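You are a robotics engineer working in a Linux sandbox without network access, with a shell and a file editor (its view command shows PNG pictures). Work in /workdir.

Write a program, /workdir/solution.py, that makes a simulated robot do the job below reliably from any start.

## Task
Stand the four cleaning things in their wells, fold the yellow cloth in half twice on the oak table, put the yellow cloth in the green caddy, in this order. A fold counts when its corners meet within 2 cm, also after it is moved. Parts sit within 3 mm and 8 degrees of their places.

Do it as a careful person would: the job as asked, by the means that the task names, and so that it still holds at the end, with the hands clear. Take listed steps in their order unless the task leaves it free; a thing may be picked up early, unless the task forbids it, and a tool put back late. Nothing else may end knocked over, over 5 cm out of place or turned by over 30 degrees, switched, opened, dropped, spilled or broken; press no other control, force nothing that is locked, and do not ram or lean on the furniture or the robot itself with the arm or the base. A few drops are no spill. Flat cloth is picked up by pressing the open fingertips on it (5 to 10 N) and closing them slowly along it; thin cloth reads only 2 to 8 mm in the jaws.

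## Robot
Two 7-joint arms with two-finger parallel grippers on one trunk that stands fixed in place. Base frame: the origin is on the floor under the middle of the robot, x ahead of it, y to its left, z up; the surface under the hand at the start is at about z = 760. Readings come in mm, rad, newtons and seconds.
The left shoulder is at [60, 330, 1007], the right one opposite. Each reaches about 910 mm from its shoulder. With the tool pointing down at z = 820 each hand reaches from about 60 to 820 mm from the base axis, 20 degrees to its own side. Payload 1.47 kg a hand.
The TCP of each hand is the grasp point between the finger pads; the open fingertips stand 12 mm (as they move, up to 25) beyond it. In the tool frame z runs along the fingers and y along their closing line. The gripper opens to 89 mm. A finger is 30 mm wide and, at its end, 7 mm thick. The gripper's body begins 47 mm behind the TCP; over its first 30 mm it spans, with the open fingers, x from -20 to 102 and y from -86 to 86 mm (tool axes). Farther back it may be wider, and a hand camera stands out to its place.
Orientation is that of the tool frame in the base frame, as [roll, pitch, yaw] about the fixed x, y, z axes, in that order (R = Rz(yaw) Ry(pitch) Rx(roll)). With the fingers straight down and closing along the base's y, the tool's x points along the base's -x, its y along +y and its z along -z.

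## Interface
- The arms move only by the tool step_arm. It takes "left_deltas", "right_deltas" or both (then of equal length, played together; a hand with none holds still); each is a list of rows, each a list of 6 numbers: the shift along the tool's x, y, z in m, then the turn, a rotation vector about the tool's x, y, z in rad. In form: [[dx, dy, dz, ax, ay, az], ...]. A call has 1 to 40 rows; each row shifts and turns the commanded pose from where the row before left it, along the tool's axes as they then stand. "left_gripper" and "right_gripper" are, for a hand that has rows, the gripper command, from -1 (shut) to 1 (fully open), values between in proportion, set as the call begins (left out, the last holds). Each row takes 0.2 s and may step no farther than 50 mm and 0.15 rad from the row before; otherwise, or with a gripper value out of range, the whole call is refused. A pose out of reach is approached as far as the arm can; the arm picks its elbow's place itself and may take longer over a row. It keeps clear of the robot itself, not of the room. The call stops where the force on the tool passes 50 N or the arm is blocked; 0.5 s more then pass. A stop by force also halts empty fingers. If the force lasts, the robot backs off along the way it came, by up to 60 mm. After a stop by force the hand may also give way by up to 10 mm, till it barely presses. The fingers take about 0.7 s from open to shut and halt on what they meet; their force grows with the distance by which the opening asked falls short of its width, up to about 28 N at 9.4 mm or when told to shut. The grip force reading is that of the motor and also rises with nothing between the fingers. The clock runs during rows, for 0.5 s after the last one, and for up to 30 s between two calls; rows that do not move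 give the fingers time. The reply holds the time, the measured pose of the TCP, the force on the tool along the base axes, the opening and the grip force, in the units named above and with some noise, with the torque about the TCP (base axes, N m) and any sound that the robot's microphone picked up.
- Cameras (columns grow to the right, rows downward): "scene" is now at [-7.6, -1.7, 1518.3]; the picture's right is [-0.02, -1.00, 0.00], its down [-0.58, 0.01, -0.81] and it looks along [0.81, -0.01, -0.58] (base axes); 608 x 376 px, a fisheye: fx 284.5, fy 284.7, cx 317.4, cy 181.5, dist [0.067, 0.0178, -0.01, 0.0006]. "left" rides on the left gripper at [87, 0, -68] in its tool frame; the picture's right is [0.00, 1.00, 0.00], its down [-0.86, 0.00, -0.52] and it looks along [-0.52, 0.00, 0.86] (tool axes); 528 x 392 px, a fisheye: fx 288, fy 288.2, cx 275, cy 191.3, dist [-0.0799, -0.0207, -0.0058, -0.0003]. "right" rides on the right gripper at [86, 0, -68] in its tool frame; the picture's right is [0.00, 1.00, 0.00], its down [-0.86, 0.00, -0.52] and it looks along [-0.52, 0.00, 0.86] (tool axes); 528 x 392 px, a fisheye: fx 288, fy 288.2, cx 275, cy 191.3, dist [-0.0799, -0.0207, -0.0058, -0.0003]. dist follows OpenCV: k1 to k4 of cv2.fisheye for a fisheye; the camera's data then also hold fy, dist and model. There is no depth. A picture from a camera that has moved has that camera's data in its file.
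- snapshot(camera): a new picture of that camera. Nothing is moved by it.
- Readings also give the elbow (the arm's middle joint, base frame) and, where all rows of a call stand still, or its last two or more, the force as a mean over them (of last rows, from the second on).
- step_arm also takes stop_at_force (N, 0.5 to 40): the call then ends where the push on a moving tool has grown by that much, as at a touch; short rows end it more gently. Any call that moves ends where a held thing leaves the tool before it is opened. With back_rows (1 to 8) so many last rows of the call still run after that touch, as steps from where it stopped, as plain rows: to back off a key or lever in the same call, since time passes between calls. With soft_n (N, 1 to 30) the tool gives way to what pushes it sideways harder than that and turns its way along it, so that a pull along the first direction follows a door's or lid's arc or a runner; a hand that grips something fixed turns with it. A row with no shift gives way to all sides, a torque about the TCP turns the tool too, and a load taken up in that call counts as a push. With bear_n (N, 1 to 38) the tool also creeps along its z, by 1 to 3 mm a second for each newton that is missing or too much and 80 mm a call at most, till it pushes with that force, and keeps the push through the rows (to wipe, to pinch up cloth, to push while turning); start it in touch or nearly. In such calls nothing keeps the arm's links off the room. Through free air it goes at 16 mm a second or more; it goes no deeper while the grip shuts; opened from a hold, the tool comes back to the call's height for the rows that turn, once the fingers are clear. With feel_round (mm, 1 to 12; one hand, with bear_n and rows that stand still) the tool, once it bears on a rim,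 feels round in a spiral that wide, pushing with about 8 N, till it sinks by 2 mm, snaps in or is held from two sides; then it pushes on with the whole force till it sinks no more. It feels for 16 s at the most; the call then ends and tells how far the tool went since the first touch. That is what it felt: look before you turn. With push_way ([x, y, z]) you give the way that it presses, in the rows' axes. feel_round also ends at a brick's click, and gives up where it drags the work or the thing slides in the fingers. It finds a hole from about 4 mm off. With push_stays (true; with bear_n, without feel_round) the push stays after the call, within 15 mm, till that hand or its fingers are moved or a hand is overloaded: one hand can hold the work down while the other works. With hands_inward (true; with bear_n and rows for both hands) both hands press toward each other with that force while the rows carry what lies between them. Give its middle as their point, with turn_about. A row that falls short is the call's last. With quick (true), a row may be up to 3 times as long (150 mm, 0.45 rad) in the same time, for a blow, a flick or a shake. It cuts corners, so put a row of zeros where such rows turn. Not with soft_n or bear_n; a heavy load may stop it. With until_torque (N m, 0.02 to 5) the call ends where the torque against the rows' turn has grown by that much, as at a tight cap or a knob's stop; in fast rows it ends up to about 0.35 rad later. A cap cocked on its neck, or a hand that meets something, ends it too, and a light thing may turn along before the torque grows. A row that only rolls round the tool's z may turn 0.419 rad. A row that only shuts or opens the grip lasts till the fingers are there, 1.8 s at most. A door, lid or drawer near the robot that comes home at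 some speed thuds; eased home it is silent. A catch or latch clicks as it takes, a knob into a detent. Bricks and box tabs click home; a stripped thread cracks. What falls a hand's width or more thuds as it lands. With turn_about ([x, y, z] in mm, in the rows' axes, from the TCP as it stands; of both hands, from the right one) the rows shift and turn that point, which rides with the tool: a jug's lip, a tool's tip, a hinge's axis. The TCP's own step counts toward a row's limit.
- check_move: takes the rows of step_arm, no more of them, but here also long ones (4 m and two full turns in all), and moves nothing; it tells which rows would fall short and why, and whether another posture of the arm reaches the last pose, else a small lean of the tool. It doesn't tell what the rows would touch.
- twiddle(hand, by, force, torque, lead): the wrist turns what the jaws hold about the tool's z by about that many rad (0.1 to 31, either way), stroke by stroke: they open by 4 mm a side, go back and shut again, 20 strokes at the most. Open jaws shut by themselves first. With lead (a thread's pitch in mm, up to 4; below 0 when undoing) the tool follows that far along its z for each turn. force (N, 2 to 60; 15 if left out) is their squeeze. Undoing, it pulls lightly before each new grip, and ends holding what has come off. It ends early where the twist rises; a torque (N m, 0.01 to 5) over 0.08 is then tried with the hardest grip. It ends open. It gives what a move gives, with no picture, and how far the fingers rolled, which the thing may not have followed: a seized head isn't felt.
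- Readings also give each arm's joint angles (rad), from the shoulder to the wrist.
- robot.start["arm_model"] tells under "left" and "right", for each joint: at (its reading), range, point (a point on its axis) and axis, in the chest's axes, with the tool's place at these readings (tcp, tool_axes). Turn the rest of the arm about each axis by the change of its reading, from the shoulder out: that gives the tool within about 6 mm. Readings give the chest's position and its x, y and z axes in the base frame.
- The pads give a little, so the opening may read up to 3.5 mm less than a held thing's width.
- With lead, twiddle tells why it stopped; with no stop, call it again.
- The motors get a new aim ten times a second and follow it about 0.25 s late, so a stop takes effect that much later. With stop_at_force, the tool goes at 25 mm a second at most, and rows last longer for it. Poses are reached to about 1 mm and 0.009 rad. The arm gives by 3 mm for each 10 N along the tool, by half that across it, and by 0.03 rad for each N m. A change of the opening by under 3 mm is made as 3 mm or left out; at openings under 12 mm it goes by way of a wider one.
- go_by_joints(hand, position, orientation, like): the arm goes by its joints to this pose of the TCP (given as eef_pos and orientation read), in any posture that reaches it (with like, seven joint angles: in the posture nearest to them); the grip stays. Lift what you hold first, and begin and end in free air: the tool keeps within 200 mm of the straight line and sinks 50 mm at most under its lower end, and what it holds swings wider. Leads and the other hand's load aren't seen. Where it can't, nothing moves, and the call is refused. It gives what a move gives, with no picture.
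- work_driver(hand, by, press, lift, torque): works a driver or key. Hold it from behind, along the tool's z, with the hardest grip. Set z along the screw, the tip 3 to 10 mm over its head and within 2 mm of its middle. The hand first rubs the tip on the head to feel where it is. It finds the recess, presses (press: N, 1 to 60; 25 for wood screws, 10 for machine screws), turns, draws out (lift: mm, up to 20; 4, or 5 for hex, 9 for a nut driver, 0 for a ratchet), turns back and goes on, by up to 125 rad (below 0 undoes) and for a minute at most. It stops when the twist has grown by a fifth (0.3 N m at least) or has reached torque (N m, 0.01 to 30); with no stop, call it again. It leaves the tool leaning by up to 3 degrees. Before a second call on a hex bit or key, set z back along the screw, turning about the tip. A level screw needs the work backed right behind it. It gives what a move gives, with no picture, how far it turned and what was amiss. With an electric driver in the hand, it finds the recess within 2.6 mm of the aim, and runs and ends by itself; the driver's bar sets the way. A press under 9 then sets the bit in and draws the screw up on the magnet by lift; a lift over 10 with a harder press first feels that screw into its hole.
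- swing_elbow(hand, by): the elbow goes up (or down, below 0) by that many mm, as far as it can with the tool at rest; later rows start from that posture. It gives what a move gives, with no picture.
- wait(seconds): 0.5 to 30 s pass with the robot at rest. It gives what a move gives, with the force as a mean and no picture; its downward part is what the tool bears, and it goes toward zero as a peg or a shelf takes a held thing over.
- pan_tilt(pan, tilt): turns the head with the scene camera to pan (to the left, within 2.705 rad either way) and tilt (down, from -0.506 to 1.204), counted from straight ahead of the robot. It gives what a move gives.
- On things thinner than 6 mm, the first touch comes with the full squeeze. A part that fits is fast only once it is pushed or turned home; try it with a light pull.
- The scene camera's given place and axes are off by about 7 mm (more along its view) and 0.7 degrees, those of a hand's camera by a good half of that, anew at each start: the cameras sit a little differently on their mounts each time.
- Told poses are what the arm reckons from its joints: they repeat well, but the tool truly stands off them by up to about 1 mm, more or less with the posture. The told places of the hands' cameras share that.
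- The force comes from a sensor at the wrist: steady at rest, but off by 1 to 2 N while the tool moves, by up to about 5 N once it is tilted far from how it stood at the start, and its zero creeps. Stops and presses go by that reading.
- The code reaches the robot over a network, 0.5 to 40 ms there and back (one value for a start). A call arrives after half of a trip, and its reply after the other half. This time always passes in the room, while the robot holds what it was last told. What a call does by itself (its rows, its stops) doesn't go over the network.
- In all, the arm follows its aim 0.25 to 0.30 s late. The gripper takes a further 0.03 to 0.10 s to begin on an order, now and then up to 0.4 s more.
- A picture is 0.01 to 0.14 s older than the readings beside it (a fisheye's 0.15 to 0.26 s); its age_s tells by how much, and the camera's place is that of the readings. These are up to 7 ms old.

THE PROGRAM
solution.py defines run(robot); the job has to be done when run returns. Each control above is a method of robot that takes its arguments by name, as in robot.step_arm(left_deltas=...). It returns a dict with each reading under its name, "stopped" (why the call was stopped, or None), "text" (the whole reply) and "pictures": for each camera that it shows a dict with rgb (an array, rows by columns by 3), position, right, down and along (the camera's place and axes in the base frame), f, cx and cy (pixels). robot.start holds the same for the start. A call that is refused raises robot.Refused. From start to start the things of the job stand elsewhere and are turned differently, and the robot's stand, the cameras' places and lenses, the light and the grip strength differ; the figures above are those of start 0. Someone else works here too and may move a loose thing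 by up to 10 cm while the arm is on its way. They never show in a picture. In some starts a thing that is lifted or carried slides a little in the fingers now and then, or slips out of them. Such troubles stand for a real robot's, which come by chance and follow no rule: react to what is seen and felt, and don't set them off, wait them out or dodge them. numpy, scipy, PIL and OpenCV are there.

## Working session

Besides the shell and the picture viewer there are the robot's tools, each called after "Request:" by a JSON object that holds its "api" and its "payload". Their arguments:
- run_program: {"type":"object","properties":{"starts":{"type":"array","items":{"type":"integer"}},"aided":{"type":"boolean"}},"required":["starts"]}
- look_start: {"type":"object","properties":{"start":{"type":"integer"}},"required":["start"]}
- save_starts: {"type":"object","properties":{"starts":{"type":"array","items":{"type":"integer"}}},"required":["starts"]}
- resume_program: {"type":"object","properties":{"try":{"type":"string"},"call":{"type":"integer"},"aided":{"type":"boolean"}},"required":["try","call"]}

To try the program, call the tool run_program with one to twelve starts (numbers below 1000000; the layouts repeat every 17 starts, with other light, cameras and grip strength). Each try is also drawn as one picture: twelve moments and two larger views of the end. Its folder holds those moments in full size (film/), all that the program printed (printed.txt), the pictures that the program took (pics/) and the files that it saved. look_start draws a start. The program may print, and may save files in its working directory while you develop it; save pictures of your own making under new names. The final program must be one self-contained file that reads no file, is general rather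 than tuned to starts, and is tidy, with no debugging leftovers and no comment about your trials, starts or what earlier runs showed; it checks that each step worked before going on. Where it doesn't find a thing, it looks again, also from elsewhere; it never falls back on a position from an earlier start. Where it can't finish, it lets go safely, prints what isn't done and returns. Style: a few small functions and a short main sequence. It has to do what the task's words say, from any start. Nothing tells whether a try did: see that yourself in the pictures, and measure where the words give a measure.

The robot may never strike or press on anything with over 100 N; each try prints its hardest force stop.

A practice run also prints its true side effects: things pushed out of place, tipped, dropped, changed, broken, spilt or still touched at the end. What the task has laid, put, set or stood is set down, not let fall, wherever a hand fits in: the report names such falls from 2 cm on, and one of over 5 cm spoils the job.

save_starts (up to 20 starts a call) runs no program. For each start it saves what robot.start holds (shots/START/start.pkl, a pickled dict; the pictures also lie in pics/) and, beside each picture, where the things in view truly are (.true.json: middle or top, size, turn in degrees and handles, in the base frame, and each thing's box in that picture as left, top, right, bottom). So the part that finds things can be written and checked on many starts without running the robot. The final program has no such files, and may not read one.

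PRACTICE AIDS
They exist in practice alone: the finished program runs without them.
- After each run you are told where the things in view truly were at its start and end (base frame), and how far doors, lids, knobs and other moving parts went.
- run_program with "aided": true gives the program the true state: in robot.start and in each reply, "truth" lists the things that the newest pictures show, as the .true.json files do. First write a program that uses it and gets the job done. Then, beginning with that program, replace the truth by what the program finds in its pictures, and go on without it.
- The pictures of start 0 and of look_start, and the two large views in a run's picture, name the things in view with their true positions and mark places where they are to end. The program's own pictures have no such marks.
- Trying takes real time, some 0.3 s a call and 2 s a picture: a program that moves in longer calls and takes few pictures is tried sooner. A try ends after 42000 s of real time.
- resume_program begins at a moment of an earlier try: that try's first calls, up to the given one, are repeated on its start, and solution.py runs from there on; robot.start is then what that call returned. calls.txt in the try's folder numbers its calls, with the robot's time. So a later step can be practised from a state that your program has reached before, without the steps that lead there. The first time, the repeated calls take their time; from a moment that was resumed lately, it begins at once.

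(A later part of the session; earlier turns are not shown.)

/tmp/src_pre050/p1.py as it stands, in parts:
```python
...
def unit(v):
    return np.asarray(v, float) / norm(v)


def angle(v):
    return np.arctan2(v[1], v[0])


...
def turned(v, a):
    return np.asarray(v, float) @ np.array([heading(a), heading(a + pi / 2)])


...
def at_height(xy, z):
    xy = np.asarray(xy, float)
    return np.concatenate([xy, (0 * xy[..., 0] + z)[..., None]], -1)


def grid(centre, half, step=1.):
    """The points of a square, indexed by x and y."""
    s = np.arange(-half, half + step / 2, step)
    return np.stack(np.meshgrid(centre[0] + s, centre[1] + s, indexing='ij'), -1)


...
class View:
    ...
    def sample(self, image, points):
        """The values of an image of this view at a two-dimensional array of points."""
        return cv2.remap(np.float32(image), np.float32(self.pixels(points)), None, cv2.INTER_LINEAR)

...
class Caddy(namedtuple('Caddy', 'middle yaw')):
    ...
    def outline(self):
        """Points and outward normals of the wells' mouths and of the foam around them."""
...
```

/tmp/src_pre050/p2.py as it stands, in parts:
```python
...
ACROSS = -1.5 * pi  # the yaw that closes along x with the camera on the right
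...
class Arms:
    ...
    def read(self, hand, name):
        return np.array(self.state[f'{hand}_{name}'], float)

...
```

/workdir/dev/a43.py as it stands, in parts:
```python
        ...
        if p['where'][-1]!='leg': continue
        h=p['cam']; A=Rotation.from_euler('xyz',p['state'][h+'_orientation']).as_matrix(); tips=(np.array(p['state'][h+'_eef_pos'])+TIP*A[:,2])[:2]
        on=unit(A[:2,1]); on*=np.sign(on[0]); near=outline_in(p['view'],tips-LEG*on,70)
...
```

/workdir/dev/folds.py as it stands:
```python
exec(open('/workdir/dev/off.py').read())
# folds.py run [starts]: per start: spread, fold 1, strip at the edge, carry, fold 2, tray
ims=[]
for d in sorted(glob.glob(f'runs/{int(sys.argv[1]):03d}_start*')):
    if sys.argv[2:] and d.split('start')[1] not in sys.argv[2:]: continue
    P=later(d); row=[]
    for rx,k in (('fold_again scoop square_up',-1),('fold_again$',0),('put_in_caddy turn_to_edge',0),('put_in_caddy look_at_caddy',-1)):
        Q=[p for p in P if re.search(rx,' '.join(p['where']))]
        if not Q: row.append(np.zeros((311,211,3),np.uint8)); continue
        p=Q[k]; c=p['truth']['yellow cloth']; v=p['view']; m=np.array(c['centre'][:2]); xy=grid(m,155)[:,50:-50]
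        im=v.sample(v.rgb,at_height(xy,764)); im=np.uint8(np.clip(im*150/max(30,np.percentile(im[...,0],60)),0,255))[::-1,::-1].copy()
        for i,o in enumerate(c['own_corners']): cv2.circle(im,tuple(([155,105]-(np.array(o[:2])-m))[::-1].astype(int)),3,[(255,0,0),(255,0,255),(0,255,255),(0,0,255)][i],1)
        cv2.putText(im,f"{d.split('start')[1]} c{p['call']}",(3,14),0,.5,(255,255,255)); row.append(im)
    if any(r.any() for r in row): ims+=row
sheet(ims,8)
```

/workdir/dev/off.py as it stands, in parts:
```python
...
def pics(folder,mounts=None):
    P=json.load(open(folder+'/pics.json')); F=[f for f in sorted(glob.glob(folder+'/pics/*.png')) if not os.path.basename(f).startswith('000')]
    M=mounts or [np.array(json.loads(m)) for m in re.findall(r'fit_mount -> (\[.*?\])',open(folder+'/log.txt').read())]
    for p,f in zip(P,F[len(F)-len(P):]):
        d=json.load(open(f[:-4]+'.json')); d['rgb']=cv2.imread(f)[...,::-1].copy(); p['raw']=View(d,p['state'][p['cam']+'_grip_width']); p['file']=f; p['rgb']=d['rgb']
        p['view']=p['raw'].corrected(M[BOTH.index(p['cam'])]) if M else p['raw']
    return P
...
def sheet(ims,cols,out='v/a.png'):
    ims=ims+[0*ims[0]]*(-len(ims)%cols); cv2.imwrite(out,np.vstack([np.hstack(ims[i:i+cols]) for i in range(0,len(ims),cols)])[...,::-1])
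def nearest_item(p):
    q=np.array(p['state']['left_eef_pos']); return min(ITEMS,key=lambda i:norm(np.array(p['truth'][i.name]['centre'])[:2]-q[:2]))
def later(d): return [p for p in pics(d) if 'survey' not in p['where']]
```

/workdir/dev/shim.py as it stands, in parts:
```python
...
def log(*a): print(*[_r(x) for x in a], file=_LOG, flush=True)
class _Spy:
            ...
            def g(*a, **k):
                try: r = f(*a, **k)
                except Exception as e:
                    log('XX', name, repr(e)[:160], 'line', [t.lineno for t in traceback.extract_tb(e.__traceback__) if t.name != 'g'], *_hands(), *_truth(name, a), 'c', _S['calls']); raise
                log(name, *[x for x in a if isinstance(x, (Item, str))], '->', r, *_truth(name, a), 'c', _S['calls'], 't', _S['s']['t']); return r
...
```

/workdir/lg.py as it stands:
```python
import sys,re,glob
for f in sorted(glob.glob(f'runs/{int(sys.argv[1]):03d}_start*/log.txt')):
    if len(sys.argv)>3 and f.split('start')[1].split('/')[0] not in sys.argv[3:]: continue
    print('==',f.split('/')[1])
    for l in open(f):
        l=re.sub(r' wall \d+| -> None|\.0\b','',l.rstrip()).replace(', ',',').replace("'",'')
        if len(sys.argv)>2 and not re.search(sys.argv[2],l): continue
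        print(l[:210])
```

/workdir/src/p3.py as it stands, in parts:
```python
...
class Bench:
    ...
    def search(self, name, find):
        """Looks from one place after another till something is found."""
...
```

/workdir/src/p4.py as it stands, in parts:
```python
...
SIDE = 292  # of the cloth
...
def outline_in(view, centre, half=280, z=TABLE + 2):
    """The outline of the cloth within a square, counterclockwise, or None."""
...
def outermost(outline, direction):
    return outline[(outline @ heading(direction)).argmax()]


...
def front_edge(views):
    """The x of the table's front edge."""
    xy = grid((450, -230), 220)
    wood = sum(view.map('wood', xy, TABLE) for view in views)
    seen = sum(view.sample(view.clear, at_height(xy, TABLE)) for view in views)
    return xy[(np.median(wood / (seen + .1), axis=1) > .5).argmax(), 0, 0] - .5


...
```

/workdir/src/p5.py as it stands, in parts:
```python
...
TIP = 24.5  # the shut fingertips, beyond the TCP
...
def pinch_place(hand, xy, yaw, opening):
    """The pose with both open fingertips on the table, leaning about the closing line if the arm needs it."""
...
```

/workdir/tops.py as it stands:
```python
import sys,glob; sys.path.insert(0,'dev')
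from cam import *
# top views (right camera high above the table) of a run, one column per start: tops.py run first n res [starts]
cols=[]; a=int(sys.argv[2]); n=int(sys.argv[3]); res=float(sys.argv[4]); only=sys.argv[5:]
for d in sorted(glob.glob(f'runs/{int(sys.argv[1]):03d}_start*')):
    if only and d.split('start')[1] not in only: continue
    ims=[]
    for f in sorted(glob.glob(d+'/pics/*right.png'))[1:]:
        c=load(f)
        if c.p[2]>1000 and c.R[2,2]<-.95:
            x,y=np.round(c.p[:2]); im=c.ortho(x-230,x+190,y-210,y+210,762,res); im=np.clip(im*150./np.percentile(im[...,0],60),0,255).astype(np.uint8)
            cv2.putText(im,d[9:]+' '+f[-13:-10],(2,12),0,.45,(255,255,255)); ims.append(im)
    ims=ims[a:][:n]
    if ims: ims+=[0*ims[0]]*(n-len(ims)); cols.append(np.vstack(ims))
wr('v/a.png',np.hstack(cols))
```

```bash
cd /workdir; cp -r src /tmp/src_050; python dev/offs.py 50; python lg.py 50 'has_flap|follow' | cut -c1-110 | tr '\n' ';' | sed 's/ c [0-9]* t [0-9.]*//g'; python dev/folds.py 50 69 70 72 73 76 77 78 81 82
```

```text
start legs(L,R)    w       | f1: 3-0    2-1  | fold2 rel 1: 2 / 3 / 0   | stack edge rel 1 (same frame) w | final rel 1  max
 69 1x[116.0, 115.1] 3.6 3.6 |   3  -5    5  -6|   4   5    4   3    4   1|   5   5    4   3    3   2|4.4|   9   5    8   4    6   3 max 11
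 70 1x[117.7, 115.1] 4.1 4.1 |  -1  -7    4  -9|   7   5   10   2    8   3|   7   5    9   3    8   4|4.4|  11   9    6  12    8   9 max 15
 72 1x[118.4, 114.9] 4.3 3.3 |   1  -5    5 -10|   8   5    8   6    6   5|   9   6    8   6    5   7|4.3|   8  13   10  10   15   6 max 17
 73 1x[115.9, 115.1] 3.6 3.9 |   4  -4    6  -9|   9   6   11   0   11  -4|   8   6   10   0   10  -4|4.5|  10  10    5  11    5  10 max 14
 76 1x[116.1, 116.0] 4.0 3.6 |   3  -3    7  -8|   7   8    6   1    4  -4|   7   7    5   1    3  -4|4.3|  10   7    2   6    3   4 max 12
 77 1x[117.6, 115.6] 3.8 3.1 | -14 -24    1  -7|   6   3   -4 -18   -2  -3|   5   3   -5 -17   -3  -3|4.5|   9   5    9  -3   12  -5 max 13
 78 1x[117.2, 116.3] 4.1 3.2 |   2  -7    5  -7|   6   6    4  -1    6  -1|   6   5    4  -1    5  -2|4.3|  11   8    5   8    2   8 max 15
 79 5x[114.2, 140.7] 4.0 3.3 |
 80 5x[144.8, 114.1] 4.1 3.1 |
 81 4x[119.0, 115.5] 4.0 2.8 |   4  -8  -12 -11|  11  -7   12 -19   14 -22|  10  -1   10 -10   12 -11|4.0 4.3|   0  13  -11  15  -12  16 max 22
 82 1x[116.5, 116.1] 4.4 4.0 |   4  -7    6  -7|   6   7    8   3    9   1|   6   8    9   6    7   7|4.0 4.4|  11   6    9   8    8   8 max 13
 84 0x                       |
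== 050_start69;has_flap -> False;   follow False [8.62,1.72] -0.03;   follow False [-0.8,1.89] 0;== 050_start70;has_flap -> False;   follow False [-0.83,-1.29] -0.04;   follow False [0.59,-2.07] -0.01;== 050_start72;has_flap -> False;   follow False [-1.96,0.91] -0.03;   follow False [0.81,-0.4] 0.01;== 050_start73;has_flap -> False;   follow False [0.18,-0.89] -0.01;   follow False [-1.76,0.89] -0.01;== 050_start76;has_flap -> False;   follow False [0.1,-2.69] -0.01;   follow False [-1.31,-1.51] -0.01;== 050_start77;has_flap -> False;   follow False [-1.99,-0.87] -0.01;   follow False [-2.18,-0.62] -0;== 050_start78;has_flap -> False;   follow False [1.01,-1.6] 0.01;   follow False [-0.01,-0.6] 0;== 050_start79;== 050_start80;== 050_start81;has_flap -> False;   follow False [-0.57,-7.67] -0.02;   follow False [0.87,-2.66] -0.01;== 050_start82;has_flap -> False;   follow False [0.21,-0.09] 0;   follow False [-0.2,0.68] 0.01;== 050_start84;
```

View /workdir/v/a.png

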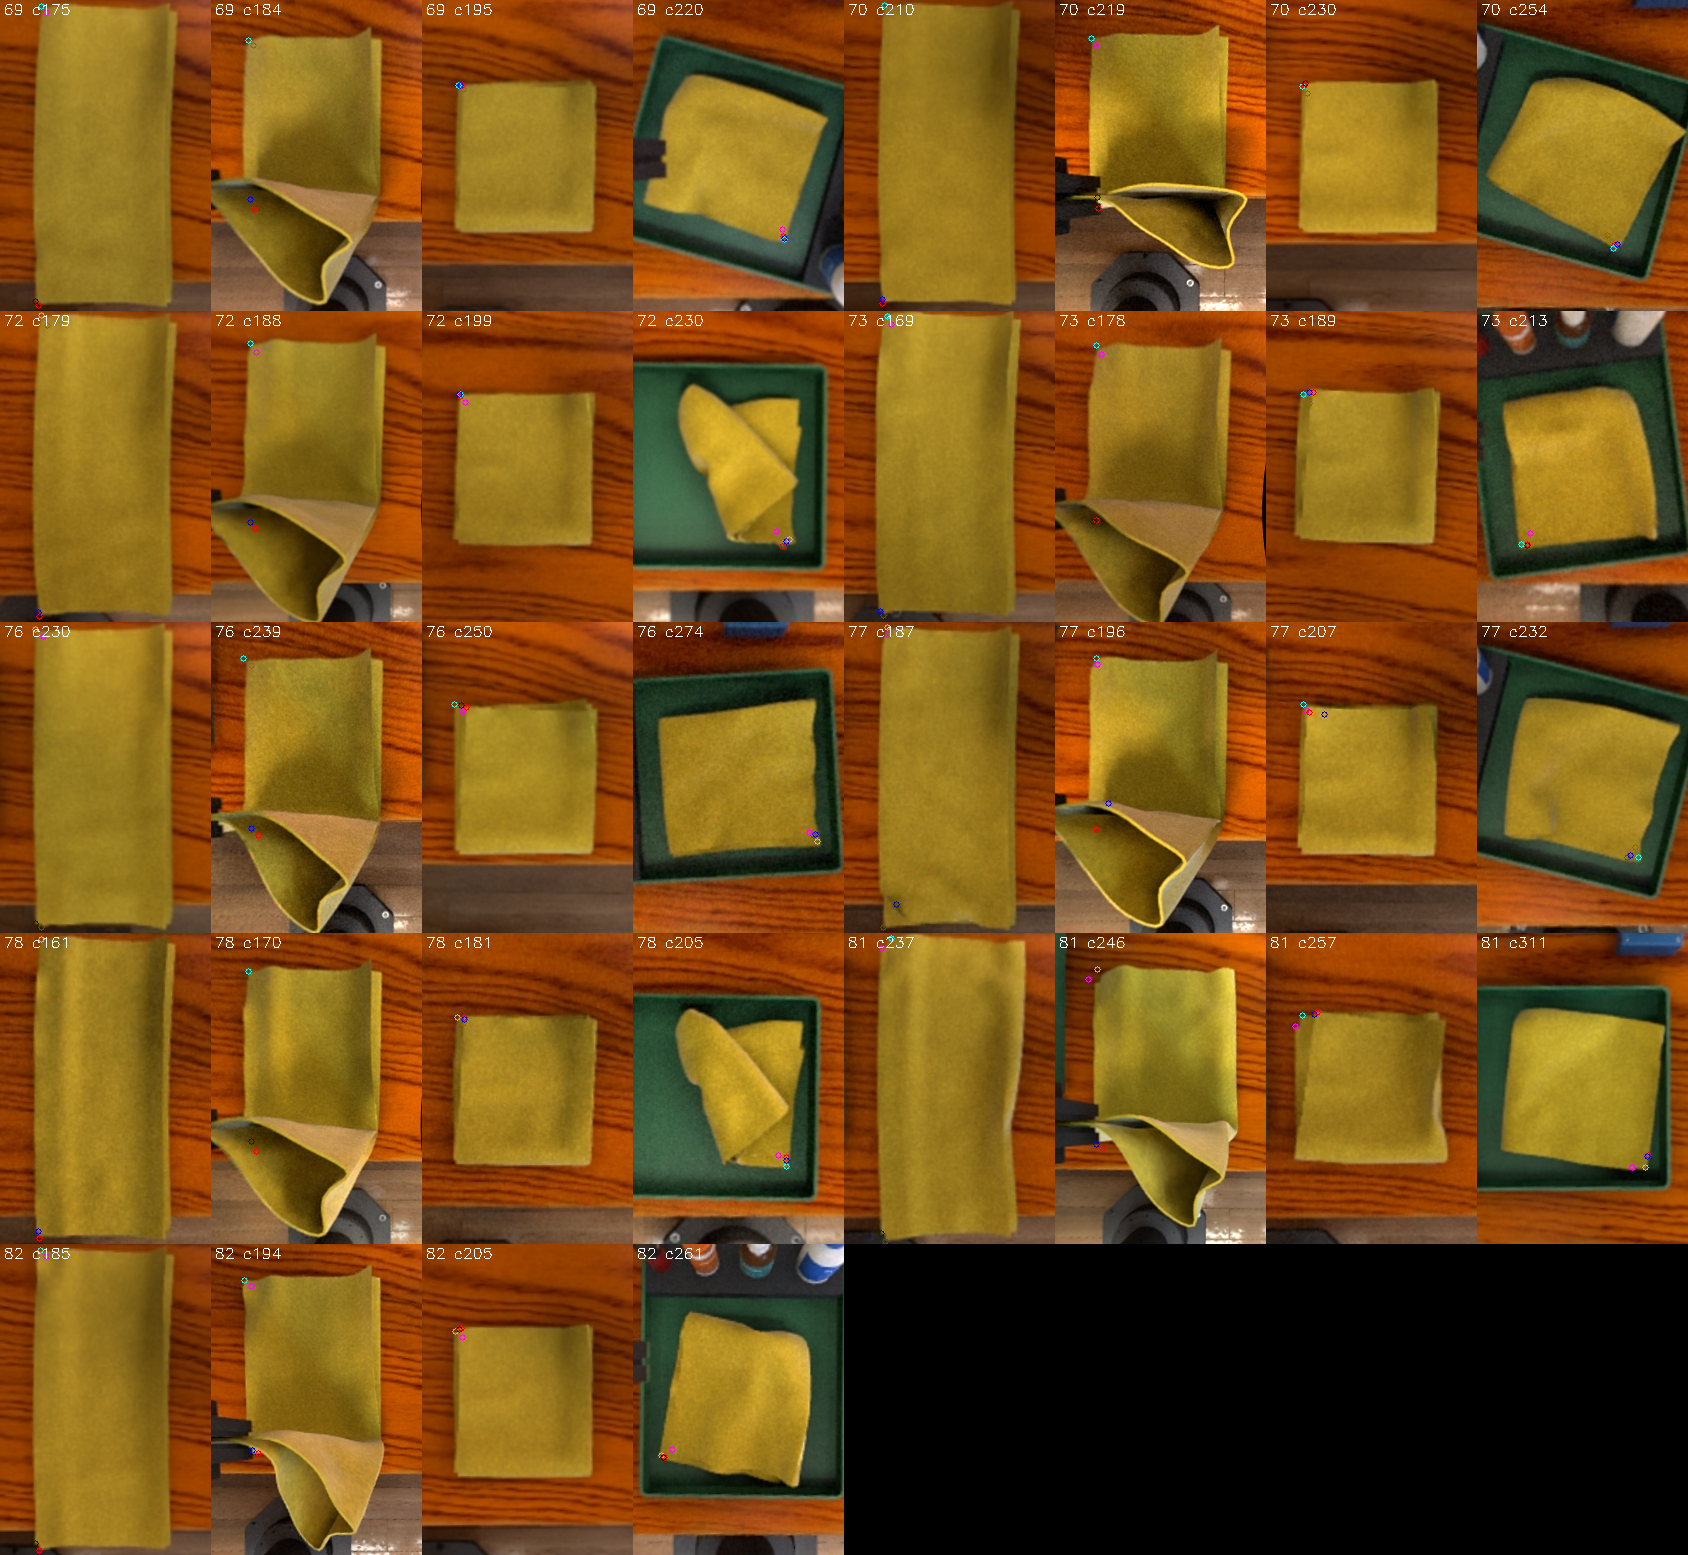

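```bash
cd /workdir && for s in 79 80 81; do echo == $s; sed -n '/^spread/,/^fold_once\|XX fold_once/p' runs/050_start$s/log.txt | grep -v 'pinch_middles' | cut -c1-175; done; python lg.py 50 '.' 84 | cut -c1-230
```

```text
== 79
spread -> None T [[420, -53, 761], [421, -345, 762], [656, -348, 761], [712, -62, 761]] gaps [292, 235, 292, 291] max 406 0.95 c 142 t 209.1
pinch -> False T [[447, -55, 762], [452, -346, 763], [655, -350, 761], [682, -57, 761]] gaps [235, 203, 291, 294] max 369 0.79 w 4.3 2.3 c 152 t 229.8
   legs [116.4, 114.2]
pinch -> False T [[466, -57, 762], [473, -349, 763], [677, -353, 761], [702, -59, 761]] gaps [236, 204, 292, 295] max 370 0.79 w 4.3 2.3 c 169 t 261.2
   legs [118.6, 114.7]
pinch -> True T [[464, -56, 762], [467, -349, 763], [678, -359, 763], [698, -63, 761]] gaps [234, 211, 293, 297] max 371 0.79 w 4.0 3.6 c 186 t 290.8
   legs [113.8, 142.0]
pinch -> True T [[461, -57, 762], [469, -349, 763], [698, -358, 761], [696, -60, 761]] gaps [235, 229, 292, 298] max 383 0.79 w 3.6 3.6 c 207 t 323.0
   legs [115.3, 142.8]
   ! call 218 [] stopped in row 2 (right hand): the held thing left the tool; the commanded pose is now the measured one l[567.9, -68.6, 822.4] F[0.1, -0.4, 0.0] w80.5 r[602.5
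pinch -> True T [[459, -60, 762], [474, -352, 763], [689, -361, 761], [695, -64, 761]] gaps [236, 215, 292, 297] max 379 0.79 w 4.0 3.3 c 230 t 357.7
   legs [114.2, 140.7]
XX fold_once Failed('its middle cannot be pinched') line [925] l[470.2, 129.9, 999.4] F[-0.1, -0.6, 0.0] w79.9 r[606.7, -352.6, 822.6] F[-0.1, -0.1, 0.1] w80.5 T [[429, -74, 7
== 80
spread -> None T [[425, -172, 762], [423, -465, 762], [658, -470, 761], [718, -187, 761]] gaps [293, 235, 293, 289] max 405 0.93 c 158 t 227.1
pinch -> True T [[472, -164, 762], [457, -455, 762], [650, -471, 761], [689, -182, 761]] gaps [218, 194, 291, 292] max 358 0.74 w 3.7 3.7 c 166 t 242.2
   legs [98.2, 113.4]
pinch -> False T [[475, -173, 761], [471, -464, 762], [669, -472, 761], [702, -183, 761]] gaps [227, 198, 291, 291] max 364 0.76 w 2.4 3.7 c 186 t 277.1
   legs [128.0, 113.9]
   ! call 193 [] stopped in row 2 (left hand): the held thing left the tool; the commanded pose is now the measured one l[595.6, -194.9, 825.2] F[0.5, -0.8, 0.1] w78.9 r[580.2
pinch -> True T [[479, -179, 761], [478, -472, 762], [673, -471, 761], [668, -181, 761]] gaps [189, 195, 293, 290] max 351 0.71 w 4.4 4.1 c 205 t 311.5
   legs [140.3, 113.2]
pinch -> True T [[467, -190, 761], [481, -482, 762], [674, -469, 761], [661, -183, 761]] gaps [194, 193, 292, 286] max 349 0.7 w 4.4 3.1 c 225 t 345.0
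   legs [151.1, 112.1]
pinch -> True T [[466, -199, 762], [494, -490, 762], [671, -480, 761], [660, -188, 761]] gaps [194, 177, 292, 292] max 348 0.68 w 4.1 3.1 c 244 t 376.7
   legs [144.8, 114.1]
XX fold_once Failed('its middle cannot be pinched') line [925] l[470.4, 130.1, 999.6] F[0.4, -0.4, 0.2] w80.2 r[598.2, -477.6, 823.3] F[0.3, 0.1, -0.1] w79.9 T [[454, -202, 76
== 81
spread -> None T [[370, -136, 761], [369, -426, 761], [612, -429, 761], [662, -146, 761]] gaps [292, 243, 290, 287] max 405 0.94 c 149 t 235.1
pinch -> False T [[399, -134, 761], [395, -426, 762], [615, -431, 766], [632, -140, 761]] gaps [233, 220, 292, 292] max 371 0.8 w 4.3 9.3 c 157 t 254.0
   legs [116.5, 126.0]
   ! call 164 [] stopped in row 2 (right hand): the held thing left the tool; the commanded pose is now the measured one l[523.5, -147.2, 822.4] F[-0.2, 0.3, 0.0] w80.0 r[528.
pinch -> False T [[411, -131, 761], [402, -422, 762], [640, -432, 761], [643, -137, 761]] gaps [232, 238, 291, 295] max 378 0.82 w 3.7 10.5 c 176 t 283.4
   legs [116.3, 123.6]
pinch -> False T [[415, -135, 761], [415, -426, 762], [652, -430, 761], [648, -136, 761]] gaps [233, 237, 291, 294] max 378 0.81 w 4.0 10.8 c 193 t 317.9
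   legs [117.5, 124.3]
pinch -> True T [[415, -138, 761], [423, -430, 762], [638, -438, 761], [649, -143, 761]] gaps [234, 215, 292, 295] max 374 0.79 w 4.0 2.8 c 211 t 348.9
   legs [119.0, 115.5]
draw_taut -> 281.5 T [[552, -142, 800], [542, -427, 802], [548, -441, 818], [556, -149, 802]] gaps [8, 22, 285, 293] max 300 0.08 w 4.0 2.8 c 221 t 357.2
fold_once -> None T [[543, -142, 761], [540, -433, 761], [528, -444, 761], [547, -150, 764]] gaps [9, 16, 291, 295] max 302 0.49 c 227 t 366.9
== 050_start84
fit_mount -> [3.47,0.98,2.76,0.62,1.15,-0.89] c 21 t 21.9
fit_mount -> [0.66,-1.42,-4.31,3.08,-0.64,-0.45] c 21 t 21.9
   shut 17.9 28.1
pick_item lens brush -> [0.15,49.4] T [657,379,935] 0 c 31 t 48.4
   ! call 38 [stop_at_force] stopped in row 7 (left hand): touch l[507.1,247.5,833.8] F[0.3,-0.1,-0.4] w17.9
   ! call 46 [stop_at_force] stopped in row 11 (left hand): the force on the tool passed its limit at 50 N (the readings are from after the l[506.7,247.5,813.9] F[0.7,-0.3,-0.6] w17.9
insert_item lens brush T [508,248,809] 0 c 48 t 74
   shut 23.7 27.4
pick_item swab tube -> [0,61] T [736,303,935] 0 c 54 t 83
   ! call 61 [stop_at_force] stopped in row 11 (left hand): the force on the tool changed by as much as was asked; the commanded pose now l l[550,246.7,824.6] F[0.2,0,0] w23.7
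insert_item swab tube T [550,247,808] 0 c 63 t 95.6
   shut 29.7 28.3
pick_item alcohol bottle -> [0,56.1] T [571,387,935] 0 c 69 t 102.7
   ! call 76 [stop_at_force] stopped in row 11 (left hand): the force on the tool changed by as much as was asked; the commanded pose now l l[598.6,246.2,820] F[0.1,0,-0.7] w29.7
insert_item alcohol bottle T [599,246,809] 0 c 78 t 115.1
   shut 34 27.8
pick_item screen spray -> [0,79.5] T [722,417,947] 0 c 84 t 122.6
   ! call 91 [stop_at_force] stopped in row 11 (left hand): the force on the tool changed by as much as was asked; the commanded pose now l l[655.1,245.5,843.4] F[0.3,-0.1,-0.5] w34
insert_item screen spray T [654,246,822] 0 c 93 t 135.9
not_in_wells -> [alcohol bottle] c 102 t 151.4
   ! call 142 [] stopped in row 6 (left hand): the force on the tool passed its limit at 63 N (the readings are from after the  l[650.6,261.1,863.1] F[-0.4,-0.9,-1.6] w59.1
XX pick_item Failed(the alcohol bottle cannot be picked up) line [541] l[640.6,264,919.4] F[0,0,-0.8] w49.9 r[540.2,-560,1000.1] F[0.5,0.5,0.2] w0 T [598,247,809] 0 c 147
XX stand_items Failed(the alcohol bottle cannot be picked up) line [602,541] l[640.6,264,919.4] F[0,0,-0.8] w49.9 r[540.2,-560,1000.1] F[0.5,0.5,0.2] w0 c 147
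let_go c 149 t 223.6
FINAL T [[593,-96,765],[531,-148,761],[517,-283,761],[671,-125,761]] gaps [83,136,81,221] max 221 0.29 [T,[587,153],4.71]
END t 223.6
```

```bash
cd /workdir && cat dev/tops.py dev/raw.py; python dev/tops.py 50 'pinch_middles overlook' 5 79 80 81
```

```text
exec(open('/workdir/dev/off.py').read())
# tops.py run regex cols starts... : table-plane views of the cloth in pictures whose call stack matches
ims=[]
for d in sorted(glob.glob(f'runs/{int(sys.argv[1]):03d}_start*')):
    if sys.argv[4:] and d.split('start')[1] not in sys.argv[4:]: continue
    for p in later(d):
        if not re.search(sys.argv[2],' '.join(p['where'])): continue
        c=p['truth']['yellow cloth']; v=p['view']; m=np.array(c['centre'][:2]); xy=grid(m,185)
        im=v.sample(v.rgb,at_height(xy,762)); im=np.uint8(np.clip(im*150/max(30,np.percentile(im[...,0],60)),0,255))[::-1,::-1].copy()
        for i,o in enumerate(c['own_corners']): cv2.circle(im,tuple((185-(np.array(o[:2])-m))[::-1].astype(int)),3,[(255,0,0),(255,0,255),(0,255,255),(0,0,255)][i],1)
        cv2.putText(im,f"{d.split('start')[1]} c{p['call']} {p['where'][-2] if p['where'][-1]=='overlook' else p['where'][-1]}",(3,14),0,.5,(255,255,255)); ims.append(im)
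sheet(ims,int(sys.argv[3]))
exec(open('/workdir/dev/off.py').read())
# raw.py run regex cols scale starts...
ims=[]; z=float(sys.argv[4])
for d in sorted(glob.glob(f'runs/{int(sys.argv[1]):03d}_start*')):
    if sys.argv[5:] and d.split('start')[1] not in sys.argv[5:]: continue
    for p in later(d):
        if not re.search(sys.argv[2],' '.join(p['where'])+' '+p['cam']): continue
        im=p['rgb']*(150/max(30,np.percentile(p['rgb'][...,0],70))); im=cv2.resize(np.uint8(np.clip(im,0,255)),None,fx=z,fy=z,interpolation=cv2.INTER_AREA)
        cv2.putText(im,f"{d.split('start')[1]} c{p['call']} {p['cam'][0]}",(3,14),0,.5,(255,255,255)); ims.append(im)
sheet(ims,int(sys.argv[3]))
```

View /workdir/v/a.png

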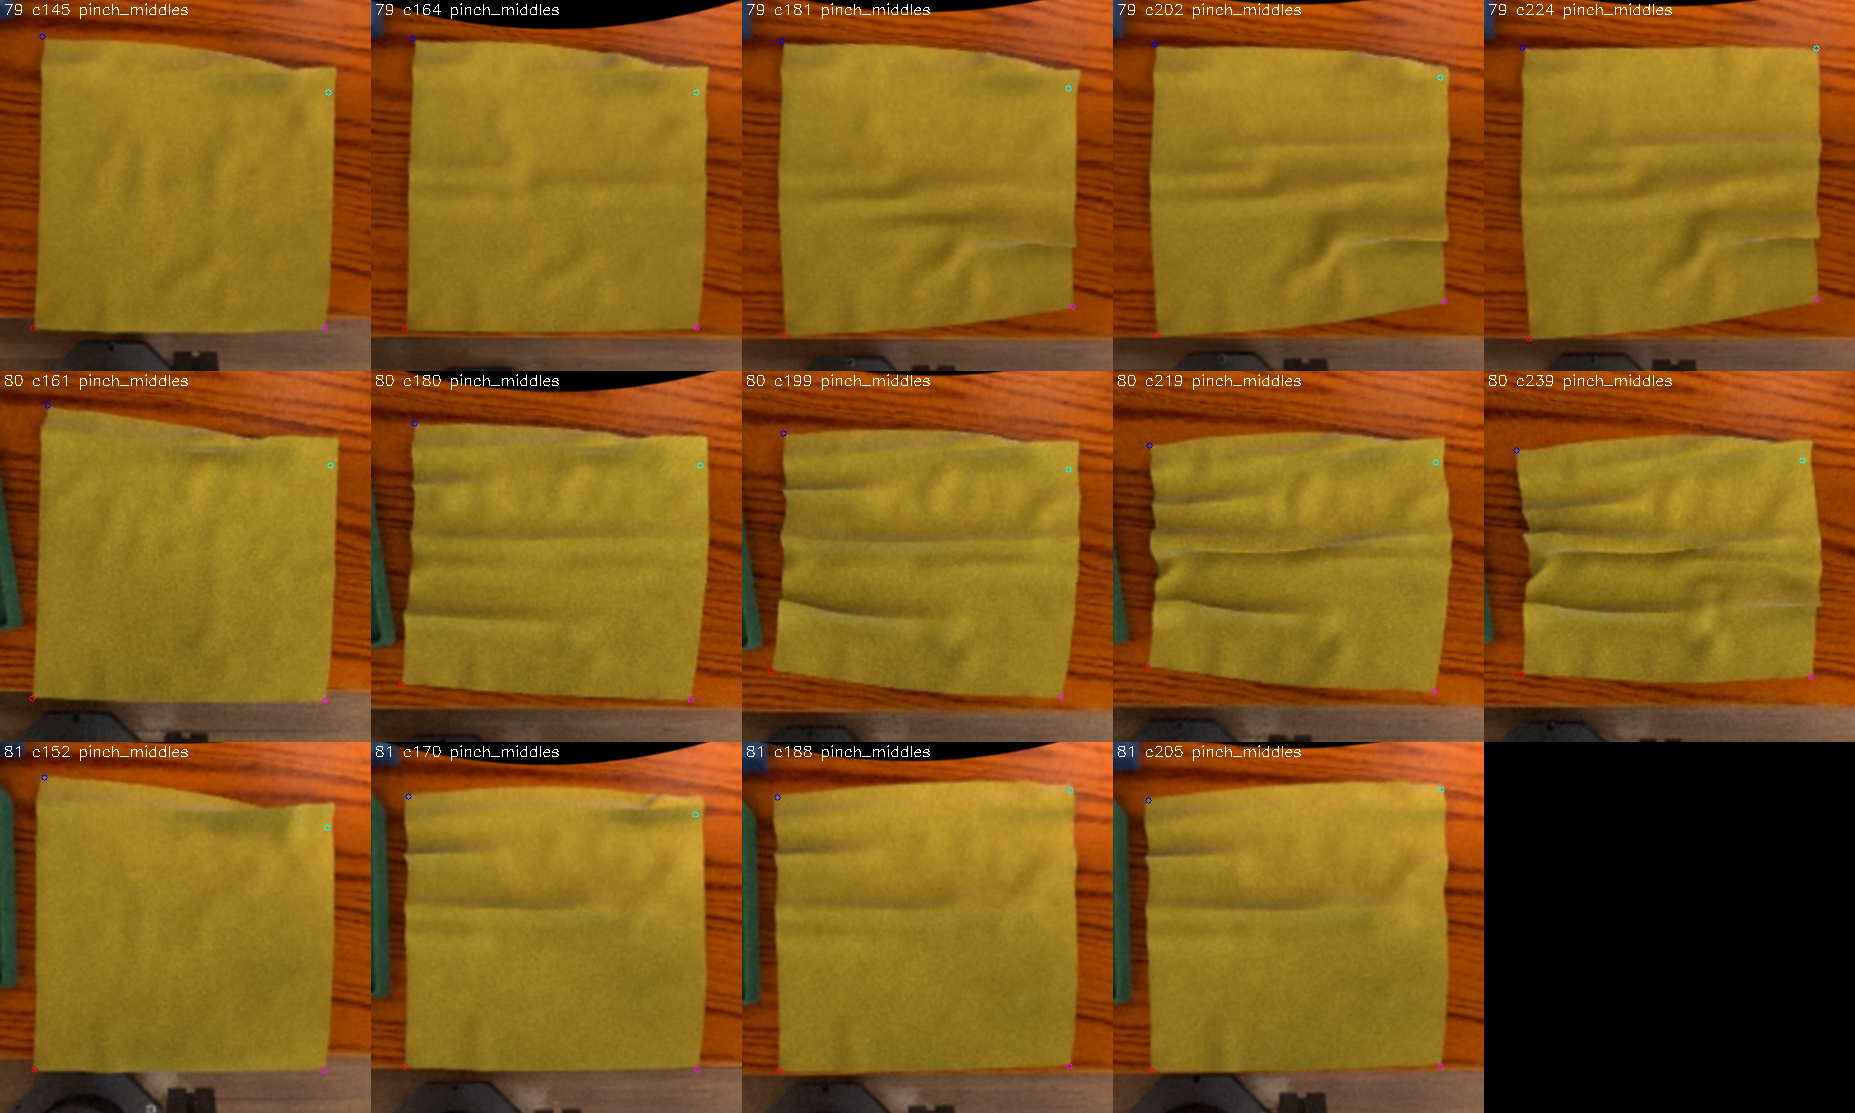

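```bash
cd /workdir && ls runs/050_start80; sed -n '160,167p' runs/050_start80/calls.txt | cut -c1-400; cat > dev/a44.py <<'E'
exec(open('/workdir/dev/off.py').read())
for r in (34,43,50):
  for d in sorted(glob.glob(f'runs/{r:03d}_start*')):
    Q=[p for p in later(d) if p['where'][-2:]==['pinch_middles','overlook']]
    if not Q: continue
    L=open(d+'/log.txt').read(); legs=re.findall(r'legs (\[.*?\])',L); w=re.findall(r'pinch -> .*? w (\S+) (\S+) c.*\n   legs',L)
    c1=int(re.search(r'c (\d+) t \S+\n   legs',L)[1]); p=[q for q in Q if q['call']<c1][-1]
    o=np.array(p['truth']['yellow cloth']['own_corners']); outline=outline_in(p['view'],p['truth']['yellow cloth']['centre'][:2])
    corners = outermost(outline, .75 * pi), outermost(outline, -.75 * pi); leftward = unit(corners[0] - corners[1]); onward=turned(leftward,-pi/2); s=''
    for hand,corner,side,t in zip(BOTH,corners,(1,-1),o[:2]):
        middle = outermost(outline[abs((outline - corner) @ onward - SIDE / 2) < 1], angle(side * leftward)); q=pinch_place(hand, middle - 9 * side * leftward, ACROSS + angle(onward), 68)
        far=o[3 if side>0 else 2]; e=unit((far-t)[:2])
        s+=' | aim %.1f in %.1f z %d lean %.2f'%((middle-t[:2])@onward,-side*(middle-9*side*leftward-t[:2])@turned(e,pi/2),t[2],norm(q[4:]))
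    print(d.split('start')[1],s,legs[0],w[0],'calls',c1-p['call'])
E
python dev/a44.py; python dev/raw.py 50 'not_in_wells' 3 0.9 84
```

```text
calls.txt
film
film.png
log.txt
pics
pics.json
printed.txt
solution.py
160 231.2 s wait
161 231.2 s snapshot
162 235.6 s step_arm
163 237.2 s step_arm
164 238.3 s step_arm
165 241.2 s step_arm
166 242.2 s step_arm
167 243.2 s wait
36  | aim 146.1 in 6.1 z 761 lean 0.00 | aim 147.2 in -0.6 z 762 lean 0.00 [118.9, 116.7] ('3.9', '4.4') calls 6
38  | aim 144.9 in 9.0 z 761 lean 0.00 | aim 147.7 in 1.2 z 762 lean 0.00 [117.2, 115.9] ('4.0', '3.2') calls 7
39  | aim 147.4 in 2.4 z 761 lean 0.00 | aim 147.4 in 6.3 z 762 lean 0.00 [116.7, 115.1] ('3.6', '3.9') calls 6
42  | aim 147.0 in 7.9 z 761 lean 0.00 | aim 146.1 in 1.5 z 761 lean 0.00 [115.3, 114.9] ('4.0', '4.0') calls 7
43  | aim 147.6 in -1.0 z 761 lean 0.00 | aim 146.1 in 10.0 z 762 lean 0.00 [131.3, 115.2] ('30.4', '3.6') calls 7
45  | aim 145.0 in 9.5 z 761 lean 0.00 | aim 146.9 in 4.5 z 762 lean 0.00 [101.7, 114.0] ('3.6', '2.9') calls 5
46  | aim 143.0 in 4.2 z 762 lean 0.10 | aim 149.0 in 5.9 z 762 lean 0.00 [103.0, 115.3] ('3.7', '3.7') calls 4
48  | aim 146.0 in -6.0 z 761 lean 0.00 | aim 149.0 in 5.1 z 762 lean 0.00 [112.8, 115.3] ('2.9', '4.1') calls 5
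50  | aim 149.0 in 3.7 z 761 lean 0.00 | aim 149.9 in 4.2 z 762 lean 0.00 [117.2, 116.0] ('4.0', '4.0') calls 5
51  | aim 149.0 in 7.4 z 761 lean 0.00 | aim 146.0 in 3.5 z 762 lean 0.00 [117.9, 116.0] ('4.3', '4.3') calls 5
52  | aim 145.9 in 9.0 z 761 lean 0.00 | aim 148.8 in 1.0 z 762 lean 0.00 [116.6, 115.7] ('4.1', '4.4') calls 6
54  | aim 145.0 in 8.0 z 759 lean 0.00 | aim 146.9 in 5.7 z 761 lean 0.00 [116.9, 115.8] ('3.9', '3.1') calls 5
57  | aim 144.9 in -1.1 z 762 lean 0.00 | aim 148.9 in 6.2 z 762 lean 0.00 [117.3, 116.3] ('4.1', '4.1') calls 6
58  | aim 146.0 in 4.4 z 761 lean 0.00 | aim 149.9 in 3.8 z 761 lean 0.00 [115.8, 117.2] ('4.0', '3.2') calls 5
60  | aim 153.5 in 19.8 z 761 lean 0.00 | aim 149.0 in 2.4 z 762 lean 0.00 [121.2, 117.2] ('5.6', '3.3') calls 6
62  | aim 143.9 in 6.9 z 762 lean 0.00 | aim 146.9 in 4.7 z 763 lean 0.00 [116.7, 113.8] ('4.0', '3.2') calls 5
63  | aim 145.0 in 7.1 z 762 lean 0.08 | aim 147.1 in 1.7 z 762 lean 0.00 [116.3, 114.6] ('3.5', '3.8') calls 5
64  | aim 146.0 in 6.5 z 761 lean 0.00 | aim 148.0 in -1.6 z 762 lean 0.00 [118.9, 111.8] ('4.4', '3.6') calls 5
65  | aim 149.0 in -0.4 z 761 lean 0.00 | aim 149.0 in 3.5 z 762 lean 0.00 [116.6, 114.7] ('4.5', '3.2') calls 6
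66  | aim 146.0 in 6.5 z 761 lean 0.00 | aim 146.9 in 4.9 z 761 lean 0.00 [118.5, 113.0] ('4.0', '3.3') calls 5
69  | aim 146.9 in 2.6 z 761 lean 0.00 | aim 148.9 in 2.8 z 763 lean 0.00 [116.0, 115.1] ('3.6', '3.6') calls 6
70  | aim 145.9 in -0.5 z 761 lean 0.00 | aim 149.9 in 5.8 z 762 lean 0.00 [117.7, 115.1] ('4.1', '4.1') calls 5
72  | aim 145.9 in 8.5 z 762 lean 0.00 | aim 148.8 in 3.3 z 762 lean 0.00 [118.4, 114.9] ('4.3', '3.3') calls 5
73  | aim 147.8 in -9.9 z 761 lean 0.00 | aim 145.7 in -1.4 z 762 lean 0.00 [115.9, 115.1] ('3.6', '3.9') calls 5
76  | aim 148.1 in 8.0 z 761 lean 0.00 | aim 144.2 in 4.6 z 761 lean 0.00 [116.1, 116.0] ('4.0', '3.6') calls 5
77  | aim 147.9 in -20.1 z 761 lean 0.00 | aim 146.2 in 9.0 z 762 lean 0.00 [117.6, 115.6] ('3.8', '3.1') calls 5
78  | aim 147.0 in 0.7 z 760 lean 0.00 | aim 147.0 in 4.1 z 761 lean 0.00 [117.2, 116.3] ('4.1', '3.2') calls 5
79  | aim 144.0 in 11.6 z 761 lean 0.00 | aim 143.0 in 3.8 z 762 lean 0.00 [116.4, 114.2] ('4.3', '2.3') calls 7
80  | aim 146.0 in 7.5 z 762 lean 0.10 | aim 148.0 in 3.1 z 762 lean 0.00 [98.2, 113.4] ('3.7', '3.7') calls 5
81  | aim 145.0 in 6.0 z 761 lean 0.00 | aim 150.9 in 2.9 z 761 lean 0.00 [116.5, 126.0] ('4.3', '9.3') calls 5
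82  | aim 148.0 in 2.8 z 761 lean 0.00 | aim 150.0 in 2.6 z 761 lean 0.00 [116.5, 116.1] ('4.4', '4.0') calls 6
```

View /workdir/v/a.png

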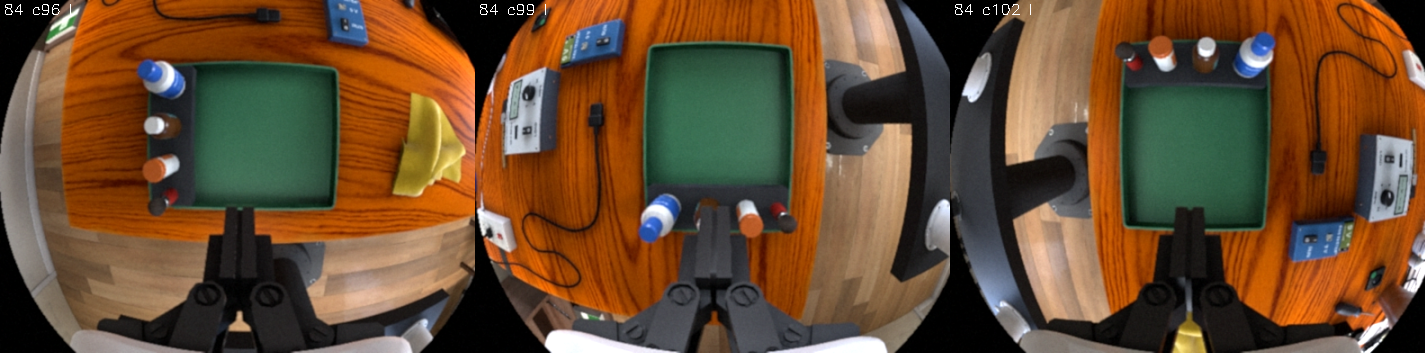

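```bash
cd /workdir && cat > dev/a45.py <<'E'
exec(open('/workdir/dev/off.py').read())
rows=[]; ims=[]
for r in (34,43,50):
  for d in sorted(glob.glob(f'runs/{r:03d}_start*')):
    P=later(d); Q=[p for p in P if p['where'][-2:]==['pinch_middles','overlook']]
    if not Q: continue
    L=open(d+'/log.txt').read(); c1=int(re.search(r'c (\d+) t \S+\n   legs',L)[1]); p=[q for q in Q if q['call']<c1][-1]; v=p['view']
    o=np.array(p['truth']['yellow cloth']['own_corners']); outline=outline_in(v,p['truth']['yellow cloth']['centre'][:2])
    corners = outermost(outline, .75 * pi), outermost(outline, -.75 * pi); leftward = unit(corners[0] - corners[1]); onward=turned(leftward,-pi/2); row=[]
    edge=front_edge([q['view'] for q in pics(d)[:8]])
    for hand,corner,side,t in zip(BOTH,corners,(1,-1),o[:2]):
        rel=outline-corner; a=-side*rel@leftward; near=outline[(a>4)&(a<24)&(rel@onward<15)]
        # gradient edge
        s=np.arange(-8,8.01,.25); u=np.arange(5,22.); pts=corner+s[:,None,None]*onward-side*u[None,:,None]*leftward
        prof=v.sample(v.rgb,at_height(pts,762)).mean(1); g=norm(np.gradient(prof,axis=0),axis=1); g=np.convolve(g,np.ones(7),'same')
        row+=[(corner-t[:2])@onward,np.median((near-t[:2])@onward),(corner-t[:2])@onward+s[g.argmax()],edge-t[0]]
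        if r==50:
            im=v.sample(v.rgb,at_height(grid(t[:2],20,.25),762)); im=np.uint8(np.clip(im*150/max(30,np.percentile(im[...,0],60)),0,255))[::-1,::-1].copy(); cv2.circle(im,(80,80),3,(255,0,0)); cv2.circle(im,tuple((80-4*(corner-t[:2]))[::-1].astype(int)),3,(0,255,255))
            cv2.putText(im,d.split('start')[1],(3,14),0,.5,(255,255,255)); ims.append(im)
    G=[q for q in P if q['where'][-1]=='leg' and c1<q['call']<c1+3]; act=''
    if G:
        st=G[0]['state']
        for h,t in zip(BOTH,o[:2]):
            A=Rotation.from_euler('xyz',st[h+'_orientation']).as_matrix(); tips=(np.array(st[h+'_eef_pos'])+TIP*A[:,2])[:2]; act+=' %.1f tilt %.3f'%((tips-t[:2])@onward,A[:2,2]@onward)
    rows.append(row); print(d.split('start')[1],np.round(row,1),act)
print(np.mean(rows,0).round(1),np.std(rows,0).round(1)); sheet(ims,8)
E
python dev/a45.py
```

```text
36 [ 1.   0.2  0.3  6.5  2.  -1.1  0.  12.5]  146.6 tilt -0.012 144.4 tilt -0.009
38 [-1.1 -0.6 -1.1 17.5  0.9  0.2 -0.3 11.5]  145.7 tilt -0.013 147.9 tilt -0.018
39 [ 1.1  1.1 -4.4 -1.5  2.1 -0.5 -0.9 11.5]  147.8 tilt -0.013 143.2 tilt -0.014
42 [ 1.  -1.   0.2 11.5  1.  -1.1 -0.5 13.5]  145.4 tilt -0.013 145.1 tilt -0.020
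43 [  1.2   1.2  -2.8 -18.5   0.1  -0.6  -0.2   4.5] 
45 [-1.  -5.1 -2.5 12.5  0.  -1.9 -1.2 11.5]  132.8 tilt -0.011 145.2 tilt -0.009
46 [-3.  -5.  -2.2  3.5  3.  -1.  -1.5  9.5]  134.7 tilt 0.003 148.3 tilt -0.001
48 [ 0.  -1.  -0.2 11.5  2.  -1.  -1.2 12.5]  141.9 tilt -0.011 149.3 tilt -0.011
50 [ 3.  -2.   0.8 12.5  3.   0.  -0.  10.5]  147.2 tilt -0.011 148.2 tilt -0.014
51 [ 3.   0.   1.  14.5  0.   0.  -0.2 11.5]  147.2 tilt -0.009 148.0 tilt -0.007
52 [-0.  -1.3  1.  14.5  3.  -0.7 -0.8 12.5]  146.7 tilt -0.006 147.8 tilt -0.007
54 [-1.  -2.2 -1.2 15.5  0.  -1.9 -2.  11.5]  144.3 tilt -0.009 146.9 tilt -0.005
57 [-1.  -2.1 -0.7 12.5  2.   0.2  0.3 11.5]  144.2 tilt -0.011 148.3 tilt -0.006
58 [ 0.  -0.1  1.  11.5  3.   0.1 -0.  12.5]  144.9 tilt -0.014 147.2 tilt -0.011
60 [ 6.9  4.4  2.9 -7.5  3.2 -1.7 -0.3 10.5]  153.3 tilt -0.009 149.3 tilt 0.004
62 [-2.  -4.2 -2.  12.5  0.  -1.3 -1.2 10.5]  143.7 tilt -0.004 146.8 tilt -0.021
63 [-1.  -3.  -1.5  6.5  2.  -1.1 -2.  11.5]  145.2 tilt -0.020 146.6 tilt -0.011
64 [ 0.  -1.  -1.5 13.5  1.   0.1 -0.5 13.5]  147.0 tilt -0.009 151.1 tilt -0.006
65 [ 3.   1.   0.  13.5  2.  -0.9 -0.3 11.5]  145.8 tilt -0.009 146.6 tilt -0.016
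66 [-0.  -2.2  1.2 11.5  0.  -0.9 -1.2  8.5]  146.3 tilt -0.009 149.2 tilt -0.016
69 [ 1.  -2.2 -0.5 10.5  2.  -2.  -2.   8.5]  144.1 tilt -0.014 147.0 tilt -0.007
70 [ 0.  -1.1 -0.2  8.5  3.   0.   0.7  8.5]  145.5 tilt 0.002 147.3 tilt -0.011
72 [ 0.  -2.1  0.5 15.5  2.  -0.8 -1.5 11.5]  144.6 tilt 0.001 147.6 tilt -0.011
73 [ 1.1 -0.6 -0.9 -4.5  0.  -0.4 -0.8 12.5]  149.1 tilt -0.006 145.2 tilt -0.013
76 [ 2.  -0.8 -0.   9.5 -1.  -2.3 -1.3 12.5]  147.3 tilt -0.009 145.0 tilt -0.008
77 [  1.3   0.6  -0.7 -21.5   0.2  -1.9  -1.1   5.5]  148.6 tilt -0.014 145.2 tilt -0.006
78 [ 1.  -0.   0.8 15.5  0.  -1.   0.  13.5]  147.3 tilt -0.009 145.3 tilt -0.009
79 [-2.  -3.  -0.8 13.5 -3.  -3.  -3.  12.5] 
80 [ 0.  -1.   0.5  9.5  2.  -1.  -0.5 11.5]  145.1 tilt -0.009 147.3 tilt -0.007
81 [-1.  -1.3 -2.2 13.5  4.   1.1  0.7 14.5] 
82 [ 2.  -1.  -0.2 13.5  3.  -1.9 -1.  13.5]  146.3 tilt -0.015 147.0 tilt -0.011
[ 0.5 -1.1 -0.5  8.3  1.4 -0.9 -0.8 11.2] [1.9 1.9 1.4 9.4 1.5 0.9 0.8 2.2]
```

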